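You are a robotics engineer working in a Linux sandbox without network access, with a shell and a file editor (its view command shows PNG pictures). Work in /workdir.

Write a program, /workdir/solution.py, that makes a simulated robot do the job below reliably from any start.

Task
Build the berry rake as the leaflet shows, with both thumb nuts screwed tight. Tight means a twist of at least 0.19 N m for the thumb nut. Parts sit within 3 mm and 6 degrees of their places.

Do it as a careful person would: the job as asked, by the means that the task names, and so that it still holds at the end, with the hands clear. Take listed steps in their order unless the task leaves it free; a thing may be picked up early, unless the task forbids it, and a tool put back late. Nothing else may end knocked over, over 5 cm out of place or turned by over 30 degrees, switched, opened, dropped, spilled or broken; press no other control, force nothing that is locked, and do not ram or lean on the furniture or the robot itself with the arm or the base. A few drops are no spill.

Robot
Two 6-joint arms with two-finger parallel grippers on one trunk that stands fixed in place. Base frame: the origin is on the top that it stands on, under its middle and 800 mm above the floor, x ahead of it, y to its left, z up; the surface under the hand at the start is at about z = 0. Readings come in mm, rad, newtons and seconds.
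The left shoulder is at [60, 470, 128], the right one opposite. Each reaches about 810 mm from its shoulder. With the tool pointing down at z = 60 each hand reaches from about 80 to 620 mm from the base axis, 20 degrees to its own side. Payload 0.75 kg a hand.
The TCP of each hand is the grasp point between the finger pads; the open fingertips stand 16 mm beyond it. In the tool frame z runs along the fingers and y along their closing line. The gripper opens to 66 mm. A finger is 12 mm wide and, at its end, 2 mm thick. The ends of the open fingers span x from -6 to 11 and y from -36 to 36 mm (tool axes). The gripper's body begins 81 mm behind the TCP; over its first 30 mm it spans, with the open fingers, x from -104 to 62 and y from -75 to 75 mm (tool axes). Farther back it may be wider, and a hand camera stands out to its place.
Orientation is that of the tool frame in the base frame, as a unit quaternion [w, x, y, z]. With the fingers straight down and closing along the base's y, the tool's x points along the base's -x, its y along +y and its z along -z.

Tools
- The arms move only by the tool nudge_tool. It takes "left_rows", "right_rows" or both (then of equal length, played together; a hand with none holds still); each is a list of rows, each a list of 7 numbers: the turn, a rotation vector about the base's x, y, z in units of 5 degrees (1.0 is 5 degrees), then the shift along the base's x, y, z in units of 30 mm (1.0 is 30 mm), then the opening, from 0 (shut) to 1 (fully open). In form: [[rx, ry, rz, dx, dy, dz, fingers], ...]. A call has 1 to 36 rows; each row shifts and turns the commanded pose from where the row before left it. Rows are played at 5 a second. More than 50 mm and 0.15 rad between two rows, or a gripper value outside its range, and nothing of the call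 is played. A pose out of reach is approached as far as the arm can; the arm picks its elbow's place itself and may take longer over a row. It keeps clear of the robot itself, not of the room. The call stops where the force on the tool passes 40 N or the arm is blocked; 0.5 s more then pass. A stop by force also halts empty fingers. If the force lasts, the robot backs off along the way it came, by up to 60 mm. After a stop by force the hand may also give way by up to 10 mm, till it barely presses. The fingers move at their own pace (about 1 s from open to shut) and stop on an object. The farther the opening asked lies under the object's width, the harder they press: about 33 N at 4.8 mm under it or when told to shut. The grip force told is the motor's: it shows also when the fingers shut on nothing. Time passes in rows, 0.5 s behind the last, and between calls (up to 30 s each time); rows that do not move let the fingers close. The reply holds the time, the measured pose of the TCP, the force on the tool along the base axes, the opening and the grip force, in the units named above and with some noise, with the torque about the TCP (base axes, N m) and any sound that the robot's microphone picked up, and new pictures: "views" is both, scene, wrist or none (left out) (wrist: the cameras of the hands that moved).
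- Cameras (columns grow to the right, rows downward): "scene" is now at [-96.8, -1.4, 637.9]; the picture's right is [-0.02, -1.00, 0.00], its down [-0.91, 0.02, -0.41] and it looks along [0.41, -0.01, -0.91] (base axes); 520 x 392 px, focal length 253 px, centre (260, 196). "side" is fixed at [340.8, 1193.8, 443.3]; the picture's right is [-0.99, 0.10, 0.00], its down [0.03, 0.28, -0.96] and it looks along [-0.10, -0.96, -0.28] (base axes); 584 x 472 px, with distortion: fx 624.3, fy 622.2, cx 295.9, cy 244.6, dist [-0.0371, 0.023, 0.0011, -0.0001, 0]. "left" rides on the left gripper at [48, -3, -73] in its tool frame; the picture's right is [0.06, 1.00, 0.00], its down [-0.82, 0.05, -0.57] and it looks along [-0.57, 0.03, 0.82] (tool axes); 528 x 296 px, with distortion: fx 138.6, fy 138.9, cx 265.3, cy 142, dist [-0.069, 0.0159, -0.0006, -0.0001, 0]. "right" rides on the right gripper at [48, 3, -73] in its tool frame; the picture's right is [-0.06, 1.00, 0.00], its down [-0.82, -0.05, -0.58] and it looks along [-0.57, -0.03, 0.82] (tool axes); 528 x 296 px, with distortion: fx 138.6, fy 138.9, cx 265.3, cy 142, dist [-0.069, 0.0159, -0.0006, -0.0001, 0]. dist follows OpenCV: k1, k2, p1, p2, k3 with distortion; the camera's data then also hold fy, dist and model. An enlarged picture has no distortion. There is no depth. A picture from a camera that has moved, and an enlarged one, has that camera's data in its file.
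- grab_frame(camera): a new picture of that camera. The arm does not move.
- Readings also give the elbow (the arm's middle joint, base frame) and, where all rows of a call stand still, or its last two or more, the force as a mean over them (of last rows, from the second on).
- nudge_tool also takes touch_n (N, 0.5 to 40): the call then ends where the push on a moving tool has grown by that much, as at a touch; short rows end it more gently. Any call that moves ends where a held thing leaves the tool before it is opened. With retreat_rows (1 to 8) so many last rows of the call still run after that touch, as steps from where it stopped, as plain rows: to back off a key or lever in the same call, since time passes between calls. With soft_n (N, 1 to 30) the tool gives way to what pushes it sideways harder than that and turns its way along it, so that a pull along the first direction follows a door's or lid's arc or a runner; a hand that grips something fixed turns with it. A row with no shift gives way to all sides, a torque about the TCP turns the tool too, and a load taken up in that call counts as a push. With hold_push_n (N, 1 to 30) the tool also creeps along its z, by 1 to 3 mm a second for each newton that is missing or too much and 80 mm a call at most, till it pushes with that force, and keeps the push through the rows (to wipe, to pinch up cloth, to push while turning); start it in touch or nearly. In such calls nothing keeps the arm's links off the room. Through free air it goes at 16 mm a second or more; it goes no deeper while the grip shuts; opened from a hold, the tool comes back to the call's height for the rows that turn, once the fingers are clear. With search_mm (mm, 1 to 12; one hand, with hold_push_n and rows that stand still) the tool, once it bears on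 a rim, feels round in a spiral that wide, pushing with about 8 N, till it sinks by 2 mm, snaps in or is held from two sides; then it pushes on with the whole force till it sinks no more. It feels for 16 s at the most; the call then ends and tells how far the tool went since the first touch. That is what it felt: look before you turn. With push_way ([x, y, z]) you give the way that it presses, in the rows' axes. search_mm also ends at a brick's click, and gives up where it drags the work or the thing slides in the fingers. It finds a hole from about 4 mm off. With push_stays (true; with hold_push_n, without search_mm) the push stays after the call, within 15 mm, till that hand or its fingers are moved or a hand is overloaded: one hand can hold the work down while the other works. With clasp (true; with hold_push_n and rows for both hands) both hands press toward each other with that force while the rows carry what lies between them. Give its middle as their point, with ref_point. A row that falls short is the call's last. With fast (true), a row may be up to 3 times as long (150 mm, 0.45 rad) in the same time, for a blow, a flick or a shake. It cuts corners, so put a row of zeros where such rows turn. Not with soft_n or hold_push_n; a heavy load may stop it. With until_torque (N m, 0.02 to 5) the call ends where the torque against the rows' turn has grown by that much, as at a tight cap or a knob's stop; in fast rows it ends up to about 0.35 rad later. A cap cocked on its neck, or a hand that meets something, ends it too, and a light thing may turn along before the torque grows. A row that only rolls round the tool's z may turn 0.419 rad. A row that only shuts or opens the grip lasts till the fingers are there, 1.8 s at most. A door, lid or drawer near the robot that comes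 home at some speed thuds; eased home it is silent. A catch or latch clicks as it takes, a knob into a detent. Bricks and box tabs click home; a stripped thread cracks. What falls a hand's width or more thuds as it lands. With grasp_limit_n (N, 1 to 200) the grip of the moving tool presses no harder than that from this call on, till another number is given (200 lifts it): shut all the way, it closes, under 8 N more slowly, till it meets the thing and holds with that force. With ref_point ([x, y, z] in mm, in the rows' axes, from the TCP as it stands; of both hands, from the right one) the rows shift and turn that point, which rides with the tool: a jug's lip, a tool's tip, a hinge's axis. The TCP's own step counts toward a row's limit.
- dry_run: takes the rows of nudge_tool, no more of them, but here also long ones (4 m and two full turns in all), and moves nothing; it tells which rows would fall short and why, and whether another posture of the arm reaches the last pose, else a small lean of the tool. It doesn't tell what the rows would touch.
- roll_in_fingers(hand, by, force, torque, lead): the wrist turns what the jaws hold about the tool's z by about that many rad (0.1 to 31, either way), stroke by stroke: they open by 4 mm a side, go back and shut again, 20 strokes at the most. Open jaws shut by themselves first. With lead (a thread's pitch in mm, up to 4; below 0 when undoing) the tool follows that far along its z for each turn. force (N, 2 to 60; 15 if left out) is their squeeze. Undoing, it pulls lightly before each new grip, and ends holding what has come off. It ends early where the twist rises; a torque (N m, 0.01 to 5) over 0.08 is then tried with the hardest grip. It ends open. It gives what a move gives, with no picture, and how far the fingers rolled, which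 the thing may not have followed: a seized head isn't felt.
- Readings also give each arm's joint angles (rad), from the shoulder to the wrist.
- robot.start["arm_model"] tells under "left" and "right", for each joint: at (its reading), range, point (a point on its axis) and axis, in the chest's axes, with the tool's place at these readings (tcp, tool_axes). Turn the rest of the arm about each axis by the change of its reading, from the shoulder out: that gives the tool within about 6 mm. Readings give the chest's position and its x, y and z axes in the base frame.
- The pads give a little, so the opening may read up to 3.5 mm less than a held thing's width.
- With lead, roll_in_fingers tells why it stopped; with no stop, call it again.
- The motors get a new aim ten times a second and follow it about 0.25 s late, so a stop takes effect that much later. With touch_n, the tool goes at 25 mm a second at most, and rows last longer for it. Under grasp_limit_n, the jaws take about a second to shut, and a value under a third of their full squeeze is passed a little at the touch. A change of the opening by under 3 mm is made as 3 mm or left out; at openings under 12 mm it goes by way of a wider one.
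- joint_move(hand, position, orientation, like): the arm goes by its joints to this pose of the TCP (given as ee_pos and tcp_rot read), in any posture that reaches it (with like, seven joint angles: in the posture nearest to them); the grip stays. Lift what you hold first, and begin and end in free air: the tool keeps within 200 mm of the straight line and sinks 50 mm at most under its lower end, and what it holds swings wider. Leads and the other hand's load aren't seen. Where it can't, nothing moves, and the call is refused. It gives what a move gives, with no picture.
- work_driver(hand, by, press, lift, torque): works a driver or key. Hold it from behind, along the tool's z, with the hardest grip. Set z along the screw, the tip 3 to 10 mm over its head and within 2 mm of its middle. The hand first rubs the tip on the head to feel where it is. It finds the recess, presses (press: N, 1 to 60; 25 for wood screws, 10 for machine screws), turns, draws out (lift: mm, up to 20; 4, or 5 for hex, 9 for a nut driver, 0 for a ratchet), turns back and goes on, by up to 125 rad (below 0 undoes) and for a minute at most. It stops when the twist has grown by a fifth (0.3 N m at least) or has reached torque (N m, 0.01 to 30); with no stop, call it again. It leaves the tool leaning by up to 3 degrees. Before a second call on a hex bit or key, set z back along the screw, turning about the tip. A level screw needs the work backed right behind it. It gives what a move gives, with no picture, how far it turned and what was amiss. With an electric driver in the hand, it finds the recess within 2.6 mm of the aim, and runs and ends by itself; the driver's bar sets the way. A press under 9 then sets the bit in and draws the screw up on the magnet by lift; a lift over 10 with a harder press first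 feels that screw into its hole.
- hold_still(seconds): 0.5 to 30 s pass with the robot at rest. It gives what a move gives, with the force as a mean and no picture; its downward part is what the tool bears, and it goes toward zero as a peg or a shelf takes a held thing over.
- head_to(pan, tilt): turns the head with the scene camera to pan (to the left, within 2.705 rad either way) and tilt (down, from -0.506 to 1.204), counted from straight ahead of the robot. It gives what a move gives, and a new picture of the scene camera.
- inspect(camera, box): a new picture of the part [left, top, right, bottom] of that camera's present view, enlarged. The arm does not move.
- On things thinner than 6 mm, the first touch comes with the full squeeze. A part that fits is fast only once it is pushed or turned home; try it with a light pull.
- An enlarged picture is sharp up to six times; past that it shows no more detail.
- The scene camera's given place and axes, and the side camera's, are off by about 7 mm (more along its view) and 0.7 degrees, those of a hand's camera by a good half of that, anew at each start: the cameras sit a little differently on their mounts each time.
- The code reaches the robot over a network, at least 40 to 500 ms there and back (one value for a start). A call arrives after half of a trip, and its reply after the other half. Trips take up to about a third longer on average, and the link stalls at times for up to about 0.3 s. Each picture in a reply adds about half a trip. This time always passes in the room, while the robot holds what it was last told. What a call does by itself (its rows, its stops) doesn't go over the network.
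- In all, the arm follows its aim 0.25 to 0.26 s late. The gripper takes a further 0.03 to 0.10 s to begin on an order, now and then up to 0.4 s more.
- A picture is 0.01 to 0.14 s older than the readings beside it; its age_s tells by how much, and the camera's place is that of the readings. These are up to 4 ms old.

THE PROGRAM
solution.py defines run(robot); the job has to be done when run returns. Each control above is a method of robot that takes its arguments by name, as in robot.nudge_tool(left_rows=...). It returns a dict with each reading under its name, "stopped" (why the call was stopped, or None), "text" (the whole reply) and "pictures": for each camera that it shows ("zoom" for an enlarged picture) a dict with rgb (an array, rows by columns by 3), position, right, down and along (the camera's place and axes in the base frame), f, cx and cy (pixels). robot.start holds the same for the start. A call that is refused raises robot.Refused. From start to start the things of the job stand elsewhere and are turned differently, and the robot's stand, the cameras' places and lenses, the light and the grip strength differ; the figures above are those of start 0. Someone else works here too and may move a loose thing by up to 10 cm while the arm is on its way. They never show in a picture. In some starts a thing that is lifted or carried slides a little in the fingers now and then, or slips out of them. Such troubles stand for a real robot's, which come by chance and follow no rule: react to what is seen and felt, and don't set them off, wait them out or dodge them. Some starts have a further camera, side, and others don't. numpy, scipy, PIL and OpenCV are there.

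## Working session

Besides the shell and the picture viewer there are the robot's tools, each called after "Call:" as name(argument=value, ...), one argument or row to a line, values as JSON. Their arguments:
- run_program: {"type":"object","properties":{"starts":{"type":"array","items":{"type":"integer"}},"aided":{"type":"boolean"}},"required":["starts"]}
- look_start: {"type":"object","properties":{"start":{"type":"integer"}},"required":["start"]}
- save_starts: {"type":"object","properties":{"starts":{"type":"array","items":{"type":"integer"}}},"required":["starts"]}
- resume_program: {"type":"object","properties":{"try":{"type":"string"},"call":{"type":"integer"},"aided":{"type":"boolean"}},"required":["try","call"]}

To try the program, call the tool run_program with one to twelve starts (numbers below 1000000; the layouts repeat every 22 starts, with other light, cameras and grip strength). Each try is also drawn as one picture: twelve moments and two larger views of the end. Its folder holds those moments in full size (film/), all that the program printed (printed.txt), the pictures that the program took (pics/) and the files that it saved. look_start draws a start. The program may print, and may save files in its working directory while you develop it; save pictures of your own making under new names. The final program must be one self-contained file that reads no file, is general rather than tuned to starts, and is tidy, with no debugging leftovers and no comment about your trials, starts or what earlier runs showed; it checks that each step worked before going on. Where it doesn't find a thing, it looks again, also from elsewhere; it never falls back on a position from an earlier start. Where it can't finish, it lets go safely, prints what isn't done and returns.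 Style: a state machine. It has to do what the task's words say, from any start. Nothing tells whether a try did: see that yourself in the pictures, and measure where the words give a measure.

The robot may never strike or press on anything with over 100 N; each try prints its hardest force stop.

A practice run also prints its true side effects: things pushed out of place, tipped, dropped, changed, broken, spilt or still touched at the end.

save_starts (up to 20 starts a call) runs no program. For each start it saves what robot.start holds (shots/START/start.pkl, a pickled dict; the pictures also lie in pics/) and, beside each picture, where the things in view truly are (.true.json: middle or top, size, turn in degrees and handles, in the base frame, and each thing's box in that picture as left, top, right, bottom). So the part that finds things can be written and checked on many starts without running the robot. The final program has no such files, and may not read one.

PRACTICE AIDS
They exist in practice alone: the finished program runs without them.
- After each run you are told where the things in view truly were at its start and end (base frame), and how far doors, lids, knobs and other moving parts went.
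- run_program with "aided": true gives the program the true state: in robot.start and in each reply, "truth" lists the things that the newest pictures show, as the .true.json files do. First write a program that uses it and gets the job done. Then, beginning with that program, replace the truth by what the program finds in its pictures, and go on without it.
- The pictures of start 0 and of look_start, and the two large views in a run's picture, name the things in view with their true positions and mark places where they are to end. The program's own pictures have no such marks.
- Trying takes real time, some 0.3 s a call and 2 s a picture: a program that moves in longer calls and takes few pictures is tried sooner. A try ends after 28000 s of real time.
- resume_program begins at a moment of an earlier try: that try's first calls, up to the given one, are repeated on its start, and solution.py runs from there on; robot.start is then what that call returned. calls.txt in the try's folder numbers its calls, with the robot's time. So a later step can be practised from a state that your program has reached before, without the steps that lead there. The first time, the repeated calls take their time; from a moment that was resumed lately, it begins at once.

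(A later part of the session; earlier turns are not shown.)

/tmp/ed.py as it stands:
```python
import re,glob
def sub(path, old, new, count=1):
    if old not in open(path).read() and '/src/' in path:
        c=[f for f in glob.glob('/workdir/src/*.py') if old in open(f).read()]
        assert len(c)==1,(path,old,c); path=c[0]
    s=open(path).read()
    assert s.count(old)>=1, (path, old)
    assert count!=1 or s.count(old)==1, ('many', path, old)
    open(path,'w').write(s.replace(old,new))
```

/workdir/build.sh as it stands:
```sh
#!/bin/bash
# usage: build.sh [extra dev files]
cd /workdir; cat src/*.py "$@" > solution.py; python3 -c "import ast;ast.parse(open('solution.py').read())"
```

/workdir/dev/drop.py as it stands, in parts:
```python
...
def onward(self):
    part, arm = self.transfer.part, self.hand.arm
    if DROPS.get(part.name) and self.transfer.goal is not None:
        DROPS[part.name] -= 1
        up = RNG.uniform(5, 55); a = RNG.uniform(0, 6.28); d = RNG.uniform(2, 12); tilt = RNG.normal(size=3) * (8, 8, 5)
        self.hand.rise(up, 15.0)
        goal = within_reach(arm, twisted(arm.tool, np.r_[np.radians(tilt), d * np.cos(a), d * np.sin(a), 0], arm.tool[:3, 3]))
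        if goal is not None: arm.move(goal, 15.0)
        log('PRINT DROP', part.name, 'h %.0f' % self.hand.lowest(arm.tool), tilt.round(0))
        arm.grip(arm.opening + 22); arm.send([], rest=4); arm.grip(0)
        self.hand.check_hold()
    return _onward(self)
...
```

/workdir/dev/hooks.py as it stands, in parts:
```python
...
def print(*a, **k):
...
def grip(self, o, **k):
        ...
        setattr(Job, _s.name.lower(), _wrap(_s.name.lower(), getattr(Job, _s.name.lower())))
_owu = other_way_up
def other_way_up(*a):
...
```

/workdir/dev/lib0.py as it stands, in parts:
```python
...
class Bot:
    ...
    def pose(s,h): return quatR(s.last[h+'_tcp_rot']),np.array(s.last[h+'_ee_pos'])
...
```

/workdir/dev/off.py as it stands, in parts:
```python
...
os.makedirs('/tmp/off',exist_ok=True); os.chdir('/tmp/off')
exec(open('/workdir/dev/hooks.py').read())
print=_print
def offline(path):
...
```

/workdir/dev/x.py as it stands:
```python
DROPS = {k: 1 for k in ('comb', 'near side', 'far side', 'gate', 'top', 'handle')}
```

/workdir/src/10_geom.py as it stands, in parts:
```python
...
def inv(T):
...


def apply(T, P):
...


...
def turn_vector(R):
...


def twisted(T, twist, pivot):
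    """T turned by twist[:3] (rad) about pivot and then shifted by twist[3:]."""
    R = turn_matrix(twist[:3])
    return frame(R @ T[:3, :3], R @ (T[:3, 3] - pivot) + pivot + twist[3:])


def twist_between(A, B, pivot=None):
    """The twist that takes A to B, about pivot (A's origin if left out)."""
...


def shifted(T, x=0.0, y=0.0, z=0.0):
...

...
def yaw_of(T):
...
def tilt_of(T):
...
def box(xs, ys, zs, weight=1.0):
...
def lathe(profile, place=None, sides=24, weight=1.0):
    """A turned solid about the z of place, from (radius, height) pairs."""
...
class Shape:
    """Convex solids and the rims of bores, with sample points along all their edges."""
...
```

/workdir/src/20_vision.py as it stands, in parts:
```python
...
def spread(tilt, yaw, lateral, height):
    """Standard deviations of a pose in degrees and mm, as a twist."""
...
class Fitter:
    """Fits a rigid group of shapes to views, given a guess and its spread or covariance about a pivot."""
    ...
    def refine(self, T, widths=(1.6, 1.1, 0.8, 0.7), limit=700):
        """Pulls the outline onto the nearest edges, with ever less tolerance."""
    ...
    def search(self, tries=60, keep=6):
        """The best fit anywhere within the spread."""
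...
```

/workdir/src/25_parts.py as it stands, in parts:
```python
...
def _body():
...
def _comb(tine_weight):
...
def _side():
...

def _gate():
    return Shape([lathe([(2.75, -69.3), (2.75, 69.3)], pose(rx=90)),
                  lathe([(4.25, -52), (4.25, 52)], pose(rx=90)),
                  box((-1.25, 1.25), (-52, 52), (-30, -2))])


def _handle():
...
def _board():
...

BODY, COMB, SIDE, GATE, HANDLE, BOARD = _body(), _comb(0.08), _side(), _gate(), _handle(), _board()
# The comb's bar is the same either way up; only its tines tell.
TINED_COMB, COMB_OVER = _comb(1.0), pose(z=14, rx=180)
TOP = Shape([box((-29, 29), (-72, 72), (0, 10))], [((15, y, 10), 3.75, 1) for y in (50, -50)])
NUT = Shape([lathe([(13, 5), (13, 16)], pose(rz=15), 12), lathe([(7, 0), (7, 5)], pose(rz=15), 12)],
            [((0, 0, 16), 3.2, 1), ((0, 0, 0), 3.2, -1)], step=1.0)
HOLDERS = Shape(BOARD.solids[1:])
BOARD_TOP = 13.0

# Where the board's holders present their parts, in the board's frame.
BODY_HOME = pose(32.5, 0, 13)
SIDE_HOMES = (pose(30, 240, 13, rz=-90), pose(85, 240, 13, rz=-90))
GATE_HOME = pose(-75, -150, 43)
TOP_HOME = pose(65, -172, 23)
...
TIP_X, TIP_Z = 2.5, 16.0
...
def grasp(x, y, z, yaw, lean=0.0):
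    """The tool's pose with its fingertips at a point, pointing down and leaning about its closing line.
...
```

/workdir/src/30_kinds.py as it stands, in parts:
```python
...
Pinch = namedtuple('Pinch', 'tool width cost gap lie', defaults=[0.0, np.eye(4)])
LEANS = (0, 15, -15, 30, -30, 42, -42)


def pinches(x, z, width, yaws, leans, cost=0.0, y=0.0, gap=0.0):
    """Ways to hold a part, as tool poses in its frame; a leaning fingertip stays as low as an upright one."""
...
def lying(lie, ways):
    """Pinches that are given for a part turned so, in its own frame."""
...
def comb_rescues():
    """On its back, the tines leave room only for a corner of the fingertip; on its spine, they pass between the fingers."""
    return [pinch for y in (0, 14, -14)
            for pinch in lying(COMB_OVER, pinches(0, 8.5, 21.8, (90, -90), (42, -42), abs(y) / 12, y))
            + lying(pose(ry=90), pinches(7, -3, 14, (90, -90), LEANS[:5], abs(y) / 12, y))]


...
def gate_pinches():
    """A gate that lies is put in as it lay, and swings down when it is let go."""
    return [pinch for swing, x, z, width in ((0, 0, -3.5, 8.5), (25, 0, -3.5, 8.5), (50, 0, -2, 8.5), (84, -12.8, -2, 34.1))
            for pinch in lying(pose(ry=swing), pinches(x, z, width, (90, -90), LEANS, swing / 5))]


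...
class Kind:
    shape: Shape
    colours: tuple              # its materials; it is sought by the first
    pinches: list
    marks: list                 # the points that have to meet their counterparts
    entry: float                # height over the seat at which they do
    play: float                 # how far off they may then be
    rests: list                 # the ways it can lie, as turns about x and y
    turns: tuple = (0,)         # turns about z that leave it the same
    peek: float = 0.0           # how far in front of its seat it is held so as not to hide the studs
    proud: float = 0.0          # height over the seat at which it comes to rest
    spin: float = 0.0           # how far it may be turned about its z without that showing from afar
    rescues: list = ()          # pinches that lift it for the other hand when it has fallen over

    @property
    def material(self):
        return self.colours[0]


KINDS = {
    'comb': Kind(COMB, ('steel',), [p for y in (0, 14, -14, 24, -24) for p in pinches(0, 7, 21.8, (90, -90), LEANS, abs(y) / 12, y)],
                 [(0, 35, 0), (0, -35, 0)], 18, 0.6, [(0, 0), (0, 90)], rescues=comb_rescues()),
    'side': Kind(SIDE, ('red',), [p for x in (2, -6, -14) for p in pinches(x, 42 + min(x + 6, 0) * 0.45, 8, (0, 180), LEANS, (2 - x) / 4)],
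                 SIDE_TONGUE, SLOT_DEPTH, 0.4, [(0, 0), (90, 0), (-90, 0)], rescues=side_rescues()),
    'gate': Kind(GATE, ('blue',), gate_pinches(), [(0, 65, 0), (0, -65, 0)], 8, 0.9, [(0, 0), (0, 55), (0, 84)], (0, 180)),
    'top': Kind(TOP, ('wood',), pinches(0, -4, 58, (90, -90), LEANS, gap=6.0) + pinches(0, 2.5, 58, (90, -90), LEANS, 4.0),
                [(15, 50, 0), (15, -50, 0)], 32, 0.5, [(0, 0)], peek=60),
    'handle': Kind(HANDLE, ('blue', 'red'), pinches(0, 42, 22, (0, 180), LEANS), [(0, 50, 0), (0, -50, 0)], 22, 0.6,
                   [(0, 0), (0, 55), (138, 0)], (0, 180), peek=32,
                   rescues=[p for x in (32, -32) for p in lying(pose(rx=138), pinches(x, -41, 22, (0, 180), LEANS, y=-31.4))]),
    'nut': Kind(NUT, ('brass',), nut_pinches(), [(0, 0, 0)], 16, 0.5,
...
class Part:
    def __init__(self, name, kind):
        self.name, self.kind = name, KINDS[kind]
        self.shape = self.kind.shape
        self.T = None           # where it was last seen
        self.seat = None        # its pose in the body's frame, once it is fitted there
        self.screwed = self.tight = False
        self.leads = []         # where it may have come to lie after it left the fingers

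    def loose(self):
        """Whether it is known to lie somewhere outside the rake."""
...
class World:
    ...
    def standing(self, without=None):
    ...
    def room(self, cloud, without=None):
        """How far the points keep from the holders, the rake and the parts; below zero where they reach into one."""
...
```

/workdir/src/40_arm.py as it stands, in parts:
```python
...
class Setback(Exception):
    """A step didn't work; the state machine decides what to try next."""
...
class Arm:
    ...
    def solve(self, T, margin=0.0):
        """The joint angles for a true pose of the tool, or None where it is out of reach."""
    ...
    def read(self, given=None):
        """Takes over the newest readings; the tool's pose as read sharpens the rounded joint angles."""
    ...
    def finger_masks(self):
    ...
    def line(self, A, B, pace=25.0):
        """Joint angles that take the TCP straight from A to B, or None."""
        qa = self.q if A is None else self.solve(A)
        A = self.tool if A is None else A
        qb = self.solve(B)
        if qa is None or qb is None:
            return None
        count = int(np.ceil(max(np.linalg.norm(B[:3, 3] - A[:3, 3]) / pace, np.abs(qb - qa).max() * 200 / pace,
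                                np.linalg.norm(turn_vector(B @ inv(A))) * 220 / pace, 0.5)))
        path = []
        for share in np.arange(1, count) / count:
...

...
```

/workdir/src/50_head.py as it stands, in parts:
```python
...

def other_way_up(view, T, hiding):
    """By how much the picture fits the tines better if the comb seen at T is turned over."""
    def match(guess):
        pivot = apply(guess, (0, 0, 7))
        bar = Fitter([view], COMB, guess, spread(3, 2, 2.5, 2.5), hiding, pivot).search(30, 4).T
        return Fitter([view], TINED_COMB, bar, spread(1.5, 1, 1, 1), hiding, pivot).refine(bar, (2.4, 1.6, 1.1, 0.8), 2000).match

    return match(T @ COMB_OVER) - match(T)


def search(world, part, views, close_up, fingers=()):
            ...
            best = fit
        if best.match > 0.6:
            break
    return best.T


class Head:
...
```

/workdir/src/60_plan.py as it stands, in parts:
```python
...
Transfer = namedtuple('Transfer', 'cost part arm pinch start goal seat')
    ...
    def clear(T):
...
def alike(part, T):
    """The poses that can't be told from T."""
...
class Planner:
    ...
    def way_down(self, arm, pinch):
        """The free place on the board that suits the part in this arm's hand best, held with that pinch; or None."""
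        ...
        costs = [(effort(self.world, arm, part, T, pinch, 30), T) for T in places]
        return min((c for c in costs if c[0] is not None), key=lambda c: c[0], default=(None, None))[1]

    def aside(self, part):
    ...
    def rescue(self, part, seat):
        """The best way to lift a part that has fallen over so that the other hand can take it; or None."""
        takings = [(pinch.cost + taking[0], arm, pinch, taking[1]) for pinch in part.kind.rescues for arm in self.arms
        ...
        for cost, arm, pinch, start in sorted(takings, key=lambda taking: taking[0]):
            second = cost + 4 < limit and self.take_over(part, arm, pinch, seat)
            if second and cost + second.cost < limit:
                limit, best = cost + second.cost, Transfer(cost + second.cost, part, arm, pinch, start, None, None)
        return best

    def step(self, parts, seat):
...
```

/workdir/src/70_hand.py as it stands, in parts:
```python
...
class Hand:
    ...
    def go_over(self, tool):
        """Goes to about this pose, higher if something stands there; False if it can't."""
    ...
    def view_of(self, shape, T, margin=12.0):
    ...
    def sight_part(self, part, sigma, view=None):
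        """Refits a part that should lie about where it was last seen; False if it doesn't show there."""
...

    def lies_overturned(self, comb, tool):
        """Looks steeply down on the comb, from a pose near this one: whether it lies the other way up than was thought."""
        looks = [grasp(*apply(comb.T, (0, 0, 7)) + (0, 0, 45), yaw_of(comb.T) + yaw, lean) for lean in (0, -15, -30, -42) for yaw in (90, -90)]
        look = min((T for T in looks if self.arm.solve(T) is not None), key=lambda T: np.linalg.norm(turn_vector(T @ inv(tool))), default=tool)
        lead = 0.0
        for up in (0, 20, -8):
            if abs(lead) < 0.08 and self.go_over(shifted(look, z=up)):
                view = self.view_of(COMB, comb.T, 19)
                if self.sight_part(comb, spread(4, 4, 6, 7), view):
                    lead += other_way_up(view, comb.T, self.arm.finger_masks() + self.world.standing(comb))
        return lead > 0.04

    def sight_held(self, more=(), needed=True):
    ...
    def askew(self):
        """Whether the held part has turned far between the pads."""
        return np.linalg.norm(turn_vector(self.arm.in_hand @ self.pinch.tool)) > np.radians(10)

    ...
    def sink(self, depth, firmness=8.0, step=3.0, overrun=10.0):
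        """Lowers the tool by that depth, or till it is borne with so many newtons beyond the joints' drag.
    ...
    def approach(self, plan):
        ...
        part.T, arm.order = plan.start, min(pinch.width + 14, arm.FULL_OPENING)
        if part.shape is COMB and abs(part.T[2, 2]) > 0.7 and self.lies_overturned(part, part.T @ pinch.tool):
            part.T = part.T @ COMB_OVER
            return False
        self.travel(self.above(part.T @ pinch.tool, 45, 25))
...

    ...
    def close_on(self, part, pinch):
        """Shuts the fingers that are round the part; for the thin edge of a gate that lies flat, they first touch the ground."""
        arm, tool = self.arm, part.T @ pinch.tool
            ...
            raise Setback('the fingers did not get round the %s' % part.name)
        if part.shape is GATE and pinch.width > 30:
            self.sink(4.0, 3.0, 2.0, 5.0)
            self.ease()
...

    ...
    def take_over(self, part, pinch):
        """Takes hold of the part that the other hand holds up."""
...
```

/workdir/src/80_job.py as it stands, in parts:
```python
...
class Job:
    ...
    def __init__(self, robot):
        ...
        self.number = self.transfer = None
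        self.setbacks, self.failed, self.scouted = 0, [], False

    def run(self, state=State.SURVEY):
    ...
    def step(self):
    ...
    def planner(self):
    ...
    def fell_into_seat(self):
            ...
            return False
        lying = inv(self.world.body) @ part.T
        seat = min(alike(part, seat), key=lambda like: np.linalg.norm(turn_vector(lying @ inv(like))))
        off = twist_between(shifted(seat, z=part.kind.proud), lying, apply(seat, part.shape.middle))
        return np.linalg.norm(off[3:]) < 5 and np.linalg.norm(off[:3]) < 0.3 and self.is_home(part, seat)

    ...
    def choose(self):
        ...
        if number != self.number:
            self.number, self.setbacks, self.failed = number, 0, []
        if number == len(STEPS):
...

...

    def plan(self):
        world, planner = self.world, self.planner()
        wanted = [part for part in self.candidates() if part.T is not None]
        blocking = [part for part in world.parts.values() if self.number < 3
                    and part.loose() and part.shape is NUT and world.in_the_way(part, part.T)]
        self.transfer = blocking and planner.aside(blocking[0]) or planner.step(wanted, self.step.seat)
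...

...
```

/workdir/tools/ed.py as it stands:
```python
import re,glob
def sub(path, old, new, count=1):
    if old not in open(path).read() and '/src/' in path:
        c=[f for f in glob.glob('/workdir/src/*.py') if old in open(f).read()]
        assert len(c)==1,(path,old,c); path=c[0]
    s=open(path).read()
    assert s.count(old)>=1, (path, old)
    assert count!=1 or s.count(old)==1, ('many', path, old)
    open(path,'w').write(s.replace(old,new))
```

View /tmp/o.png

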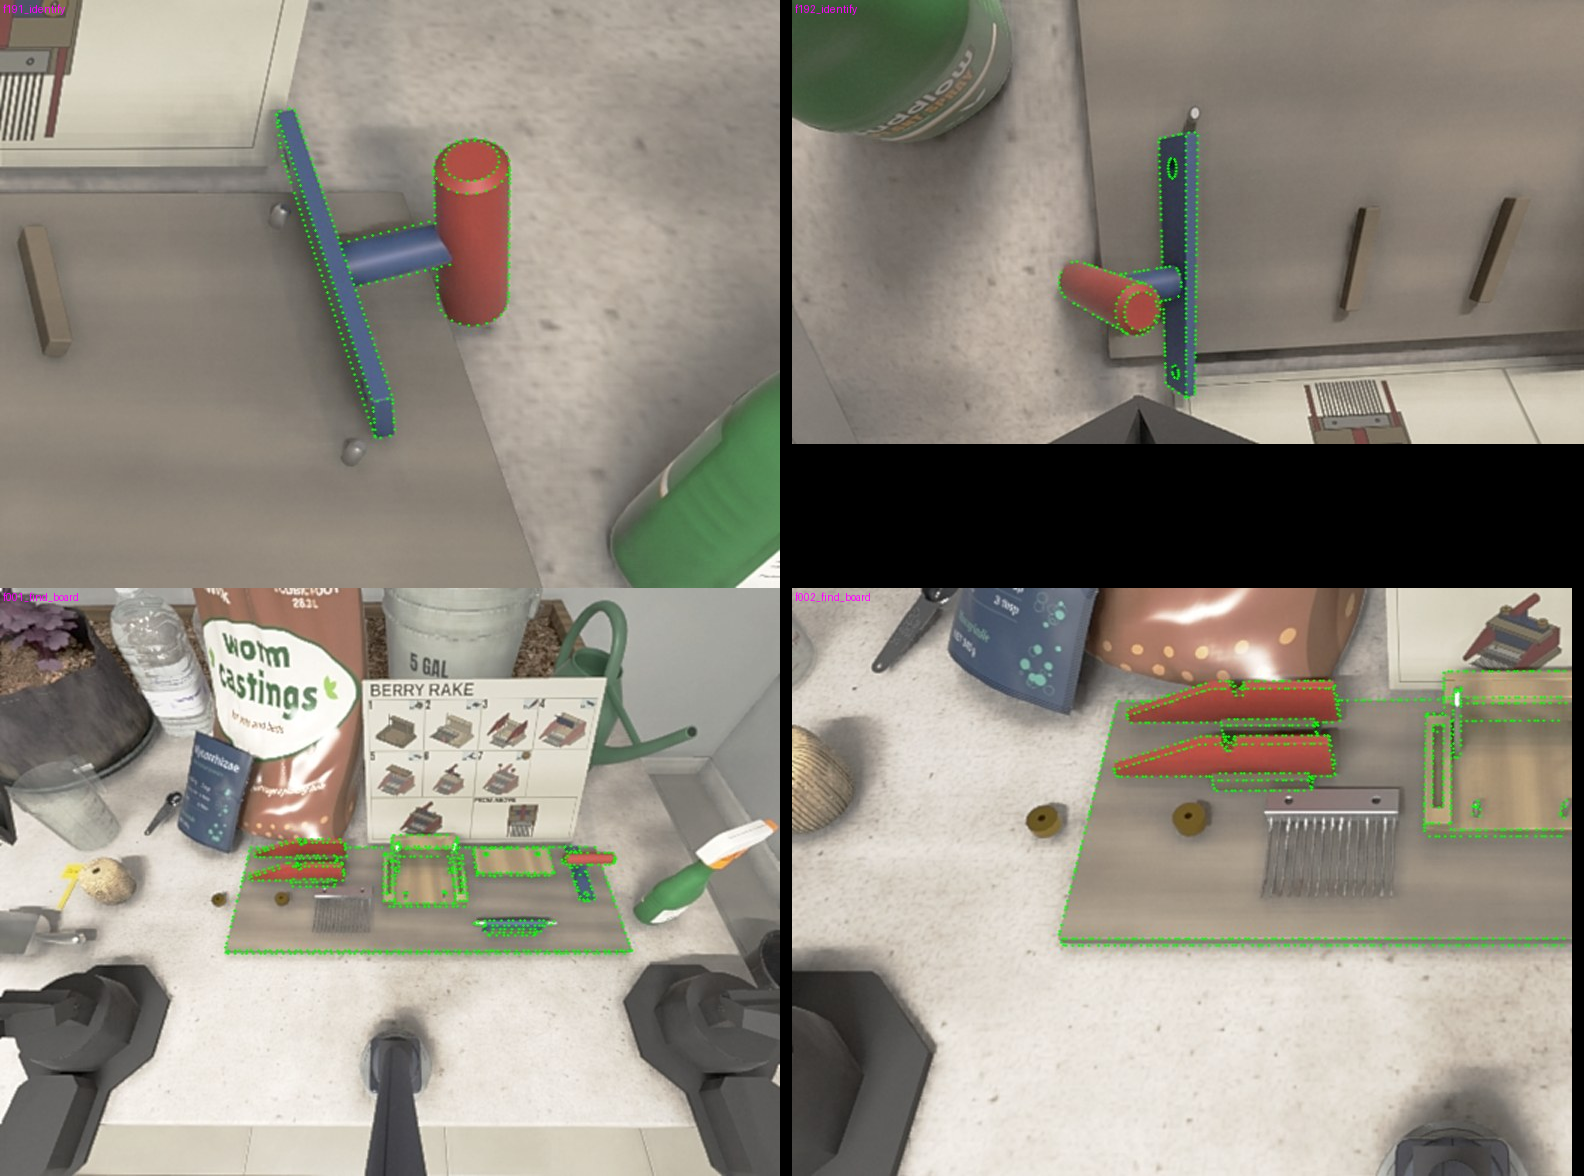

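```bash
cd /workdir && python3 - <<'E'
import sys; sys.path.insert(0,'/workdir/tools')
from ed import sub
p='/workdir/src/25_parts.py'
sub(p,"""def _gate():
    return Shape([lathe([(2.75, -69.3), (2.75, 69.3)], pose(rx=90)),
                  lathe([(4.25, -52), (4.25, 52)], pose(rx=90)),
                  box((-1.25, 1.25), (-52, 52), (-30, -2))])
""","""def _gate(flap_weight):
    return Shape([lathe([(2.75, -69.3), (2.75, 69.3)], pose(rx=90)),
                  lathe([(4.25, -52), (4.25, 52)], pose(rx=90), weight=flap_weight),
                  box((-1.25, 1.25), (-52, 52), (-30, -2), flap_weight)])


def _top(rim_weight):
    return Shape([box((-29, 29), (-72, 72), (0, 10), rim_weight)], [((15, y, 10), 3.75, 1) for y in (50, -50)])
""")
sub(p,"""BODY, COMB, SIDE, GATE, HANDLE, BOARD = _body(), _comb(0.08), _side(), _gate(), _handle(), _board()
# The comb's bar is the same either way up; only its tines tell.
TINED_COMB, COMB_OVER = _comb(1.0), pose(z=14, rx=180)
TOP = Shape([box((-29, 29), (-72, 72), (0, 10))], [((15, y, 10), 3.75, 1) for y in (50, -50)])
""","""BODY, COMB, SIDE, GATE, TOP, HANDLE, BOARD = _body(), _comb(0.08), _side(), _gate(1.0), _top(1.0), _handle(), _board()
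""")
sub(p,"""HOLDERS = Shape(BOARD.solids[1:])
BOARD_TOP = 13.0
""","""HOLDERS = Shape(BOARD.solids[1:])
BOARD_TOP = 13.0

# Half turns that leave a part looking much the same; only the tines, the pins or the holes tell.
Twin = namedtuple('Twin', 'turn telling')
COMB_TWIN, GATE_TWIN, TOP_TWIN = Twin(pose(z=14, rx=180), _comb(1.0)), Twin(pose(z=-25.75, rx=180), _gate(0)), Twin(pose(rz=180), _top(0))
""")
sub(p,"lying(COMB_OVER, pinches(","lying(COMB_TWIN.turn, pinches(")
sub(p,'''    """A gate that lies is put in as it lay, and swings down when it is let go."""
    return [pinch for swing, x, z, width in ((0, 0, -3.5, 8.5), (25, 0, -3.5, 8.5), (50, 0, -2, 8.5), (84, -12.8, -2, 34.1))
            for pinch in lying(pose(ry=swing), pinches(x, z, width, (90, -90), LEANS, swing / 5))]
''','''    """By its rod; one that lies flat is taken from edge to edge, put in as it lay, and swings down when it is let go."""
    return pinches(0, -3.5, 8.5, (90, -90), LEANS) + lying(GATE_FLAT, pinches(-12.8, -2, 34.1, (90, -90), LEANS, 10.0))


def gate_rescues():
    """By a pin, which stands out beyond whatever the gate lies on or against; the wrist leans away from the flap."""
    ways = [pinch for k in (1, -1) for y in (63, -63)
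            for pinch in pinches(0, -2.4, 5.5, (90 * k,), np.sign(-k * y) * np.array([0, 15, 30]), y=y, gap=4.0)]
    return [pinch._replace(lie=GATE_FLAT) for swing in (62, 73, 84, 95, 106) for pinch in lying(pose(ry=swing), ways)]


def handle_rescues():
    """By an end of its grip: the upper one where it lies on its side, either where it lies on the grip."""
    return (lying(pose(ry=55), pinches(20.1, 51, 22, (0, 180), LEANS))
            + [pinch for x in (32, -32) for pinch in lying(pose(rx=138), pinches(x, -41, 22, (0, 180), LEANS, y=-31.4))])
''')
sub(p,"""LEANS = (0, 15, -15, 30, -30, 42, -42)
""","""LEANS = (0, 15, -15, 30, -30, 42, -42)
GATE_FLAT = pose(ry=84)
""")
sub(p,"""    rescues: list = ()          # pinches that lift it for the other hand when it has fallen over
""","""    rescues: list = ()          # pinches that lift it, for the other hand or a better place, when it has fallen over
    twin: Twin = None
""")
sub(p,"[(0, 0), (0, 90)], rescues=comb_rescues()),","[(0, 0), (0, 90)], rescues=comb_rescues(), twin=COMB_TWIN),")
sub(p,"""8, 0.9, [(0, 0), (0, 55), (0, 84)], (0, 180)),""","""8, 0.9,
                 [(0, 0), (0, 55), (0, 84), (0, 108)], (0, 180), rescues=gate_rescues(), twin=GATE_TWIN),""")
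sub(p,"[(0, 0)], peek=60),","[(0, 0)], peek=60, twin=TOP_TWIN),")
sub(p,"""(0, 180), peek=32,
                   rescues=[p for x in (32, -32) for p in lying(pose(rx=138), pinches(x, -41, 22, (0, 180), LEANS, y=-31.4))]),""","""(0, 180), peek=32, rescues=handle_rescues()),""")
sub(p,"""        self.leads = []         # where it may have come to lie after it left the fingers
""","""        self.leads = []         # where it may have come to lie after it left the fingers
        self.doubtful = False   # whether it may be the other way round than T says
""")
sub(p,'''def other_way_up(view, T, hiding):
    """By how much the picture fits the tines better if the comb seen at T is turned over."""
    def match(guess):
        pivot = apply(guess, (0, 0, 7))
        bar = Fitter([view], COMB, guess, spread(3, 2, 2.5, 2.5), hiding, pivot).search(30, 4).T
        return Fitter([view], TINED_COMB, bar, spread(1.5, 1, 1, 1), hiding, pivot).refine(bar, (2.4, 1.6, 1.1, 0.8), 2000).match

    return match(T @ COMB_OVER) - match(T)
''','''def other_way_round(view, part, hiding):
    """By how much the picture fits the part's telling edges better if it lies as its twin."""
    turn, telling = part.kind.twin
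    pivot = apply(part.T, turn[:3, 3] / 2)

    def match(guess):
        T = Fitter([view], part.shape, guess, spread(3, 2, 2.5, 2.5), hiding, pivot).search(30, 4).T
        return Fitter([view], telling, T, spread(1.5, 1, 1, 1), hiding, pivot).refine(T, (2.4, 1.6, 1.1, 0.8), 2000).match

    return match(part.T @ turn) - match(part.T)
''')
sub(p,"""        if best.match > 0.6:
            break
    return best.T
""","""        if best.match > 0.6:
            break
    part.doubtful = part.kind.twin is not None
    return best.T
""")
sub(p,'''    def lies_overturned(self, comb, tool):
        """Looks steeply down on the comb, from a pose near this one: whether it lies the other way up than was thought."""
        looks = [grasp(*apply(comb.T, (0, 0, 7)) + (0, 0, 45), yaw_of(comb.T) + yaw, lean) for lean in (0, -15, -30, -42) for yaw in (90, -90)]
        look = min((T for T in looks if self.arm.solve(T) is not None), key=lambda T: np.linalg.norm(turn_vector(T @ inv(tool))), default=tool)
        lead = 0.0
        for up in (0, 20, -8):
            if abs(lead) < 0.08 and self.go_over(shifted(look, z=up)):
                view = self.view_of(COMB, comb.T, 19)
                if self.sight_part(comb, spread(4, 4, 6, 7), view):
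                    lead += other_way_up(view, comb.T, self.arm.finger_masks() + self.world.standing(comb))
        return lead > 0.04
''','''    def lies_reversed(self, part, tool):
        """Looks steeply down on a part, from a pose near this one: whether it lies the other way round than was thought."""
        x, y, z = apply(part.T, part.kind.twin.turn[:3, 3] / 2)
        looks = [grasp(x, y, z + 45, yaw_of(part.T @ pose(rz=yaw)), lean) for lean in (0, -15, -30, -42) for yaw in (90, -90)]
        look = min((T for T in looks if self.arm.solve(T) is not None), key=lambda T: angle_between(T, tool), default=tool)
        lead = 0.0
        for up in (0, 20, -8):
            if abs(lead) < 0.08 and self.go_over(shifted(look, z=up)):
                view = self.view_of(part.shape, part.T, 19)
                if self.sight_part(part, spread(4, 4, 6, 7), view):
                    lead += other_way_round(view, part, self.arm.finger_masks() + self.world.standing(part))
        part.doubtful = lead > -0.08
        return lead > 0.04
''')
sub(p,"""        if part.shape is COMB and abs(part.T[2, 2]) > 0.7 and self.lies_overturned(part, part.T @ pinch.tool):
            part.T = part.T @ COMB_OVER
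""","""        if part.doubtful and self.lies_reversed(part, part.T @ pinch.tool):
            part.T = part.T @ part.kind.twin.turn
""")
sub(p,'''def twisted(T, twist, pivot):''','''def angle_between(A, B):
    return float(np.linalg.norm(turn_vector(B @ inv(A))))


def twisted(T, twist, pivot):''')
sub(p,"np.linalg.norm(turn_vector(B @ inv(A))) * 220","angle_between(A, B) * 220")
sub(p,"return np.linalg.norm(turn_vector(self.arm.in_hand @ self.pinch.tool)) > np.radians(10)","return angle_between(inv(self.arm.in_hand), self.pinch.tool) > np.radians(10)")
sub(p,"""        lying = inv(self.world.body) @ part.T
        seat = min(alike(part, seat), key=lambda like: np.linalg.norm(turn_vector(lying @ inv(like))))
        off = twist_between(shifted(seat, z=part.kind.proud), lying, apply(seat, part.shape.middle))""","""        found = inv(self.world.body) @ part.T
        seat = min(alike(part, seat), key=lambda like: angle_between(like, found))
        off = twist_between(shifted(seat, z=part.kind.proud), found, apply(seat, part.shape.middle))""")
sub(p,'''for the thin edge of a gate that lies flat, they first touch the ground."""''','''for a gate that lies, they first touch the ground."""''')
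sub(p,"if part.shape is GATE and pinch.width > 30:","if part.shape is GATE and tilt_of(pinch.lie) > 1:")
sub(p,'''        """The best way to lift a part that has fallen over so that the other hand can take it; or None."""''','''        """The best way to lift a part that has fallen over: for the other hand to take, or else to lay it down in the clear."""''')
sub(p,"""            second = cost + 4 < limit and self.take_over(part, arm, pinch, seat)
            if second and cost + second.cost < limit:
                limit, best = cost + second.cost, Transfer(cost + second.cost, part, arm, pinch, start, None, None)
""","""            second = cost + 4 < limit and self.take_over(part, arm, pinch, seat)
            cost += second.cost if second else 10 * self.DETOUR
            if cost < limit:
                limit, best = cost, Transfer(cost, part, arm, pinch, start, None, None)
""")
sub(p,"""        self.setbacks, self.failed, self.scouted = 0, [], False
""","""        self.setbacks, self.plans, self.failed, self.scouted = 0, 0, [], False
""")
sub(p,"self.number, self.setbacks, self.failed = number, 0, []","self.number, self.setbacks, self.plans, self.failed = number, 0, 0, []")
sub(p,"""    def plan(self):
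        world, planner""","""    def plan(self):
        self.plans += 1
        if self.plans > 8 + 3 * self.setbacks:
            raise Setback('no headway is made with the %s' % self.step.name)
        world, planner""")
p='/workdir/dev/hooks.py'
sub(p,"other_way_up","other_way_round",0)
sub('/workdir/dev/resc.py',"COMB_OVER","COMB_TWIN.turn",0)
E
cat > dev/resc2.py <<'E'
exec(open('/workdir/dev/off.py').read())
def show(tag,job,part):
    w=job.world
    t=time.time(); pl=job.planner(); p=pl.step([part],job.step.seat); t=time.time()-t
    s='%s tilt %.0f room %.0f t %.1f: '%(tag,tilt_of(part.T),w.room(apply(part.T,part.shape.cloud),part),t)
    if p is None: return print(s,None)
    s+='%s cost %.1f w %.1f tip %s z %s '%(p.arm.name,p.cost,p.pinch.width,apply(p.pinch.tool,(TIP_X,0,TIP_Z)).round(0),p.pinch.tool[:3,2].round(2))
    if p.goal is None:
        r=pl.take_over(part,p.arm,p.pinch,job.step.seat)
        if r is None:
            p.arm.held=part; d=pl.way_down(p.arm,p.pinch); p.arm.held=None; s+='down %s'%(d if d is None else d[:3,3].round(0))
        else: s+='angle %.0f air %s w %.1f seat %s'%(np.degrees(np.arccos(p.pinch.tool[:3,2]@r.pinch.tool[:3,2])),r.start[:3,3].round(0),r.pinch.width,r.seat is not None)
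    print(s,flush=True)
for run,name,ns in (('033_start74','gate',(457,485,518)),('033_start75','gate',(860,888,949)),('033_start76','gate',(365,399)),('033_start80','handle',(840,))):
    for n in ns:
        job=offline(f'/workdir/runs/{run}/state_{n}.pkl'); show('%s %d'%(run[4:],n),job,job.world.parts[name])
E
python3 dev/resc2.py
```

```text
start74 457 tilt 57 room 2 t 0.4: right cost 90.4 w 5.5 tip [ 2. 63. -1.] z [ 0.88 -0.   -0.47] down [228.   5.  21.]
start74 485 tilt 82 room -3 t 0.7: right cost 92.0 w 5.5 tip [ 2. 63. -1.] z [ 0.88  0.   -0.47] down [ 259. -434.   21.]
start74 518 tilt 82 room -2 t 0.7: right cost 91.7 w 5.5 tip [ 2. 63. -1.] z [ 0.88  0.   -0.47] down [ 259. -434.   21.]
start75 860 tilt 89 room 19 t 0.6: right cost 90.4 w 5.5 tip [ 2. 63.  0.] z [ 1.   -0.    0.09] down [222.  -2.  21.]
start75 888 tilt 90 room 20 t 0.8: right cost 90.3 w 5.5 tip [ 2. 63.  0.] z [ 1.   -0.    0.09] down [222.  -2.  21.]
start75 949 tilt 81 room 22 t 0.8: right cost 90.2 w 5.5 tip [ 2. 63. -0.] z [ 0.99 -0.   -0.1 ] down [222.  -2.  21.]
start76 365 tilt 87 room 11 t 0.6: right cost 94.3 w 5.5 tip [ 2. 63. -0.] z [ 0.99 -0.   -0.1 ] down [215. -53.  21.]
start76 399 tilt 85 room 10 t 0.6:  None
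start80 840 tilt 66 room 6 t 1.7: right cost 11.9 w 22.0 tip [-32.   0.  47.] z [ 0.99 -0.    0.12] angle 67 air [170. -34. 113.] w 22.0 seat True
```

```bash
cd /workdir && python3 - <<'E'
import sys; sys.path.insert(0,'/workdir/tools')
from ed import sub
p='/workdir/src/25_parts.py'
sub(p,"pinches(-12.8, -2, 34.1,","pinches(-12.8, -0.5, 34.1,")
sub(p,"pinches(0, -2.4, 5.5,","pinches(0, -0.5, 5.5,")
sub(p,"self.sink(4.0, 3.0, 2.0, 5.0)","self.sink(6.0, 3.0, 2.0, 5.0)")
sub(p,"""        return min((c for c in costs if c[0] is not None), key=lambda c: c[0], default=(None, None))[1]
""","""        costs = [(cost + np.linalg.norm((T - arm.tool)[:2, 3]) / 200, T) for cost, T in costs if cost is not None]
        return min(costs, key=lambda c: c[0], default=(None, None))[1]
""")
E
python3 dev/resc2.py; python3 - <<'E'
exec(open('/workdir/dev/off.py').read())
for p in KINDS['gate'].rescues[:12]: print(apply(p.tool,(TIP_X,0,TIP_Z)).round(1),p.tool[:3,2].round(2))
print(len(GATE_TWIN.telling.rows),len(TOP_TWIN.telling.rows))
E
```

```text
start74 457 tilt 57 room 2 t 0.4: right cost 90.4 w 5.5 tip [ 0. 63. -0.] z [ 0.88 -0.   -0.47] down [ 259. -434.   21.]
start74 485 tilt 82 room -3 t 0.8: right cost 90.8 w 5.5 tip [ 0. 63. -0.] z [ 0.96  0.   -0.29] down [ 259. -434.   21.]
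start74 518 tilt 82 room -2 t 0.7: right cost 90.6 w 5.5 tip [ 0. 63. -0.] z [ 0.96  0.   -0.29] down [ 259. -434.   21.]
start75 860 tilt 89 room 19 t 0.6: right cost 90.4 w 5.5 tip [  0. -63.  -0.] z [ 0.99 -0.   -0.1 ] down [ 220. -482.   21.]
start75 888 tilt 90 room 20 t 0.1: right cost 13.6 w 34.1 tip [ -1.   0. -13.] z [ 0.99 -0.   -0.1 ] 
start75 949 tilt 81 room 22 t 0.8: right cost 90.2 w 5.5 tip [ 0. 63. -0.] z [ 0.99 -0.   -0.1 ] down [ 245. -482.   21.]
start76 365 tilt 87 room 11 t 0.2: right cost 13.7 w 34.1 tip [ -1.   0. -13.] z [ 0.99  0.   -0.1 ] 
start76 399 tilt 85 room 10 t 0.1: right cost 13.6 w 34.1 tip [ -1.   0. -13.] z [ 0.99  0.   -0.1 ] 
start80 840 tilt 66 room 6 t 1.7: right cost 11.9 w 22.0 tip [-32.   0.  47.] z [ 0.99 -0.    0.12] angle 67 air [170. -34. 113.] w 22.0 seat True
[ 0.4 63.  -0.2] [ 0.88  0.   -0.47]
[-0.5 63.   0.3] [ 0.85 -0.26 -0.45]
[-1.3 63.   0.7] [ 0.76 -0.5  -0.41]
[  0.4 -63.   -0.2] [ 0.88  0.   -0.47]
[ -0.5 -63.    0.3] [ 0.85  0.26 -0.45]
[ -1.3 -63.    0.7] [ 0.76  0.5  -0.41]
[ 0.4 63.  -0.2] [ 0.88 -0.   -0.47]
[-0.5 63.   0.3] [ 0.85 -0.26 -0.45]
[-1.3 63.   0.7] [ 0.76 -0.5  -0.41]
[  0.4 -63.   -0.2] [ 0.88 -0.   -0.47]
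[ -0.5 -63.    0.3] [ 0.85  0.26 -0.45]
[ -1.3 -63.    0.7] [ 0.76  0.5  -0.41]
384 40
```

```bash
cd /workdir && echo "DROPS = {'gate': 2, 'top': 1, 'handle': 2}" > dev/x.py && sed -i 's/tilt = RNG.normal(size=3) \* (8, 8, 5)/tilt = RNG.normal(size=3) * (10, 10, 7)/' dev/drop.py && ./build.sh dev/hooks.py dev/drop.py dev/x.py
```

```text
(no output)
```

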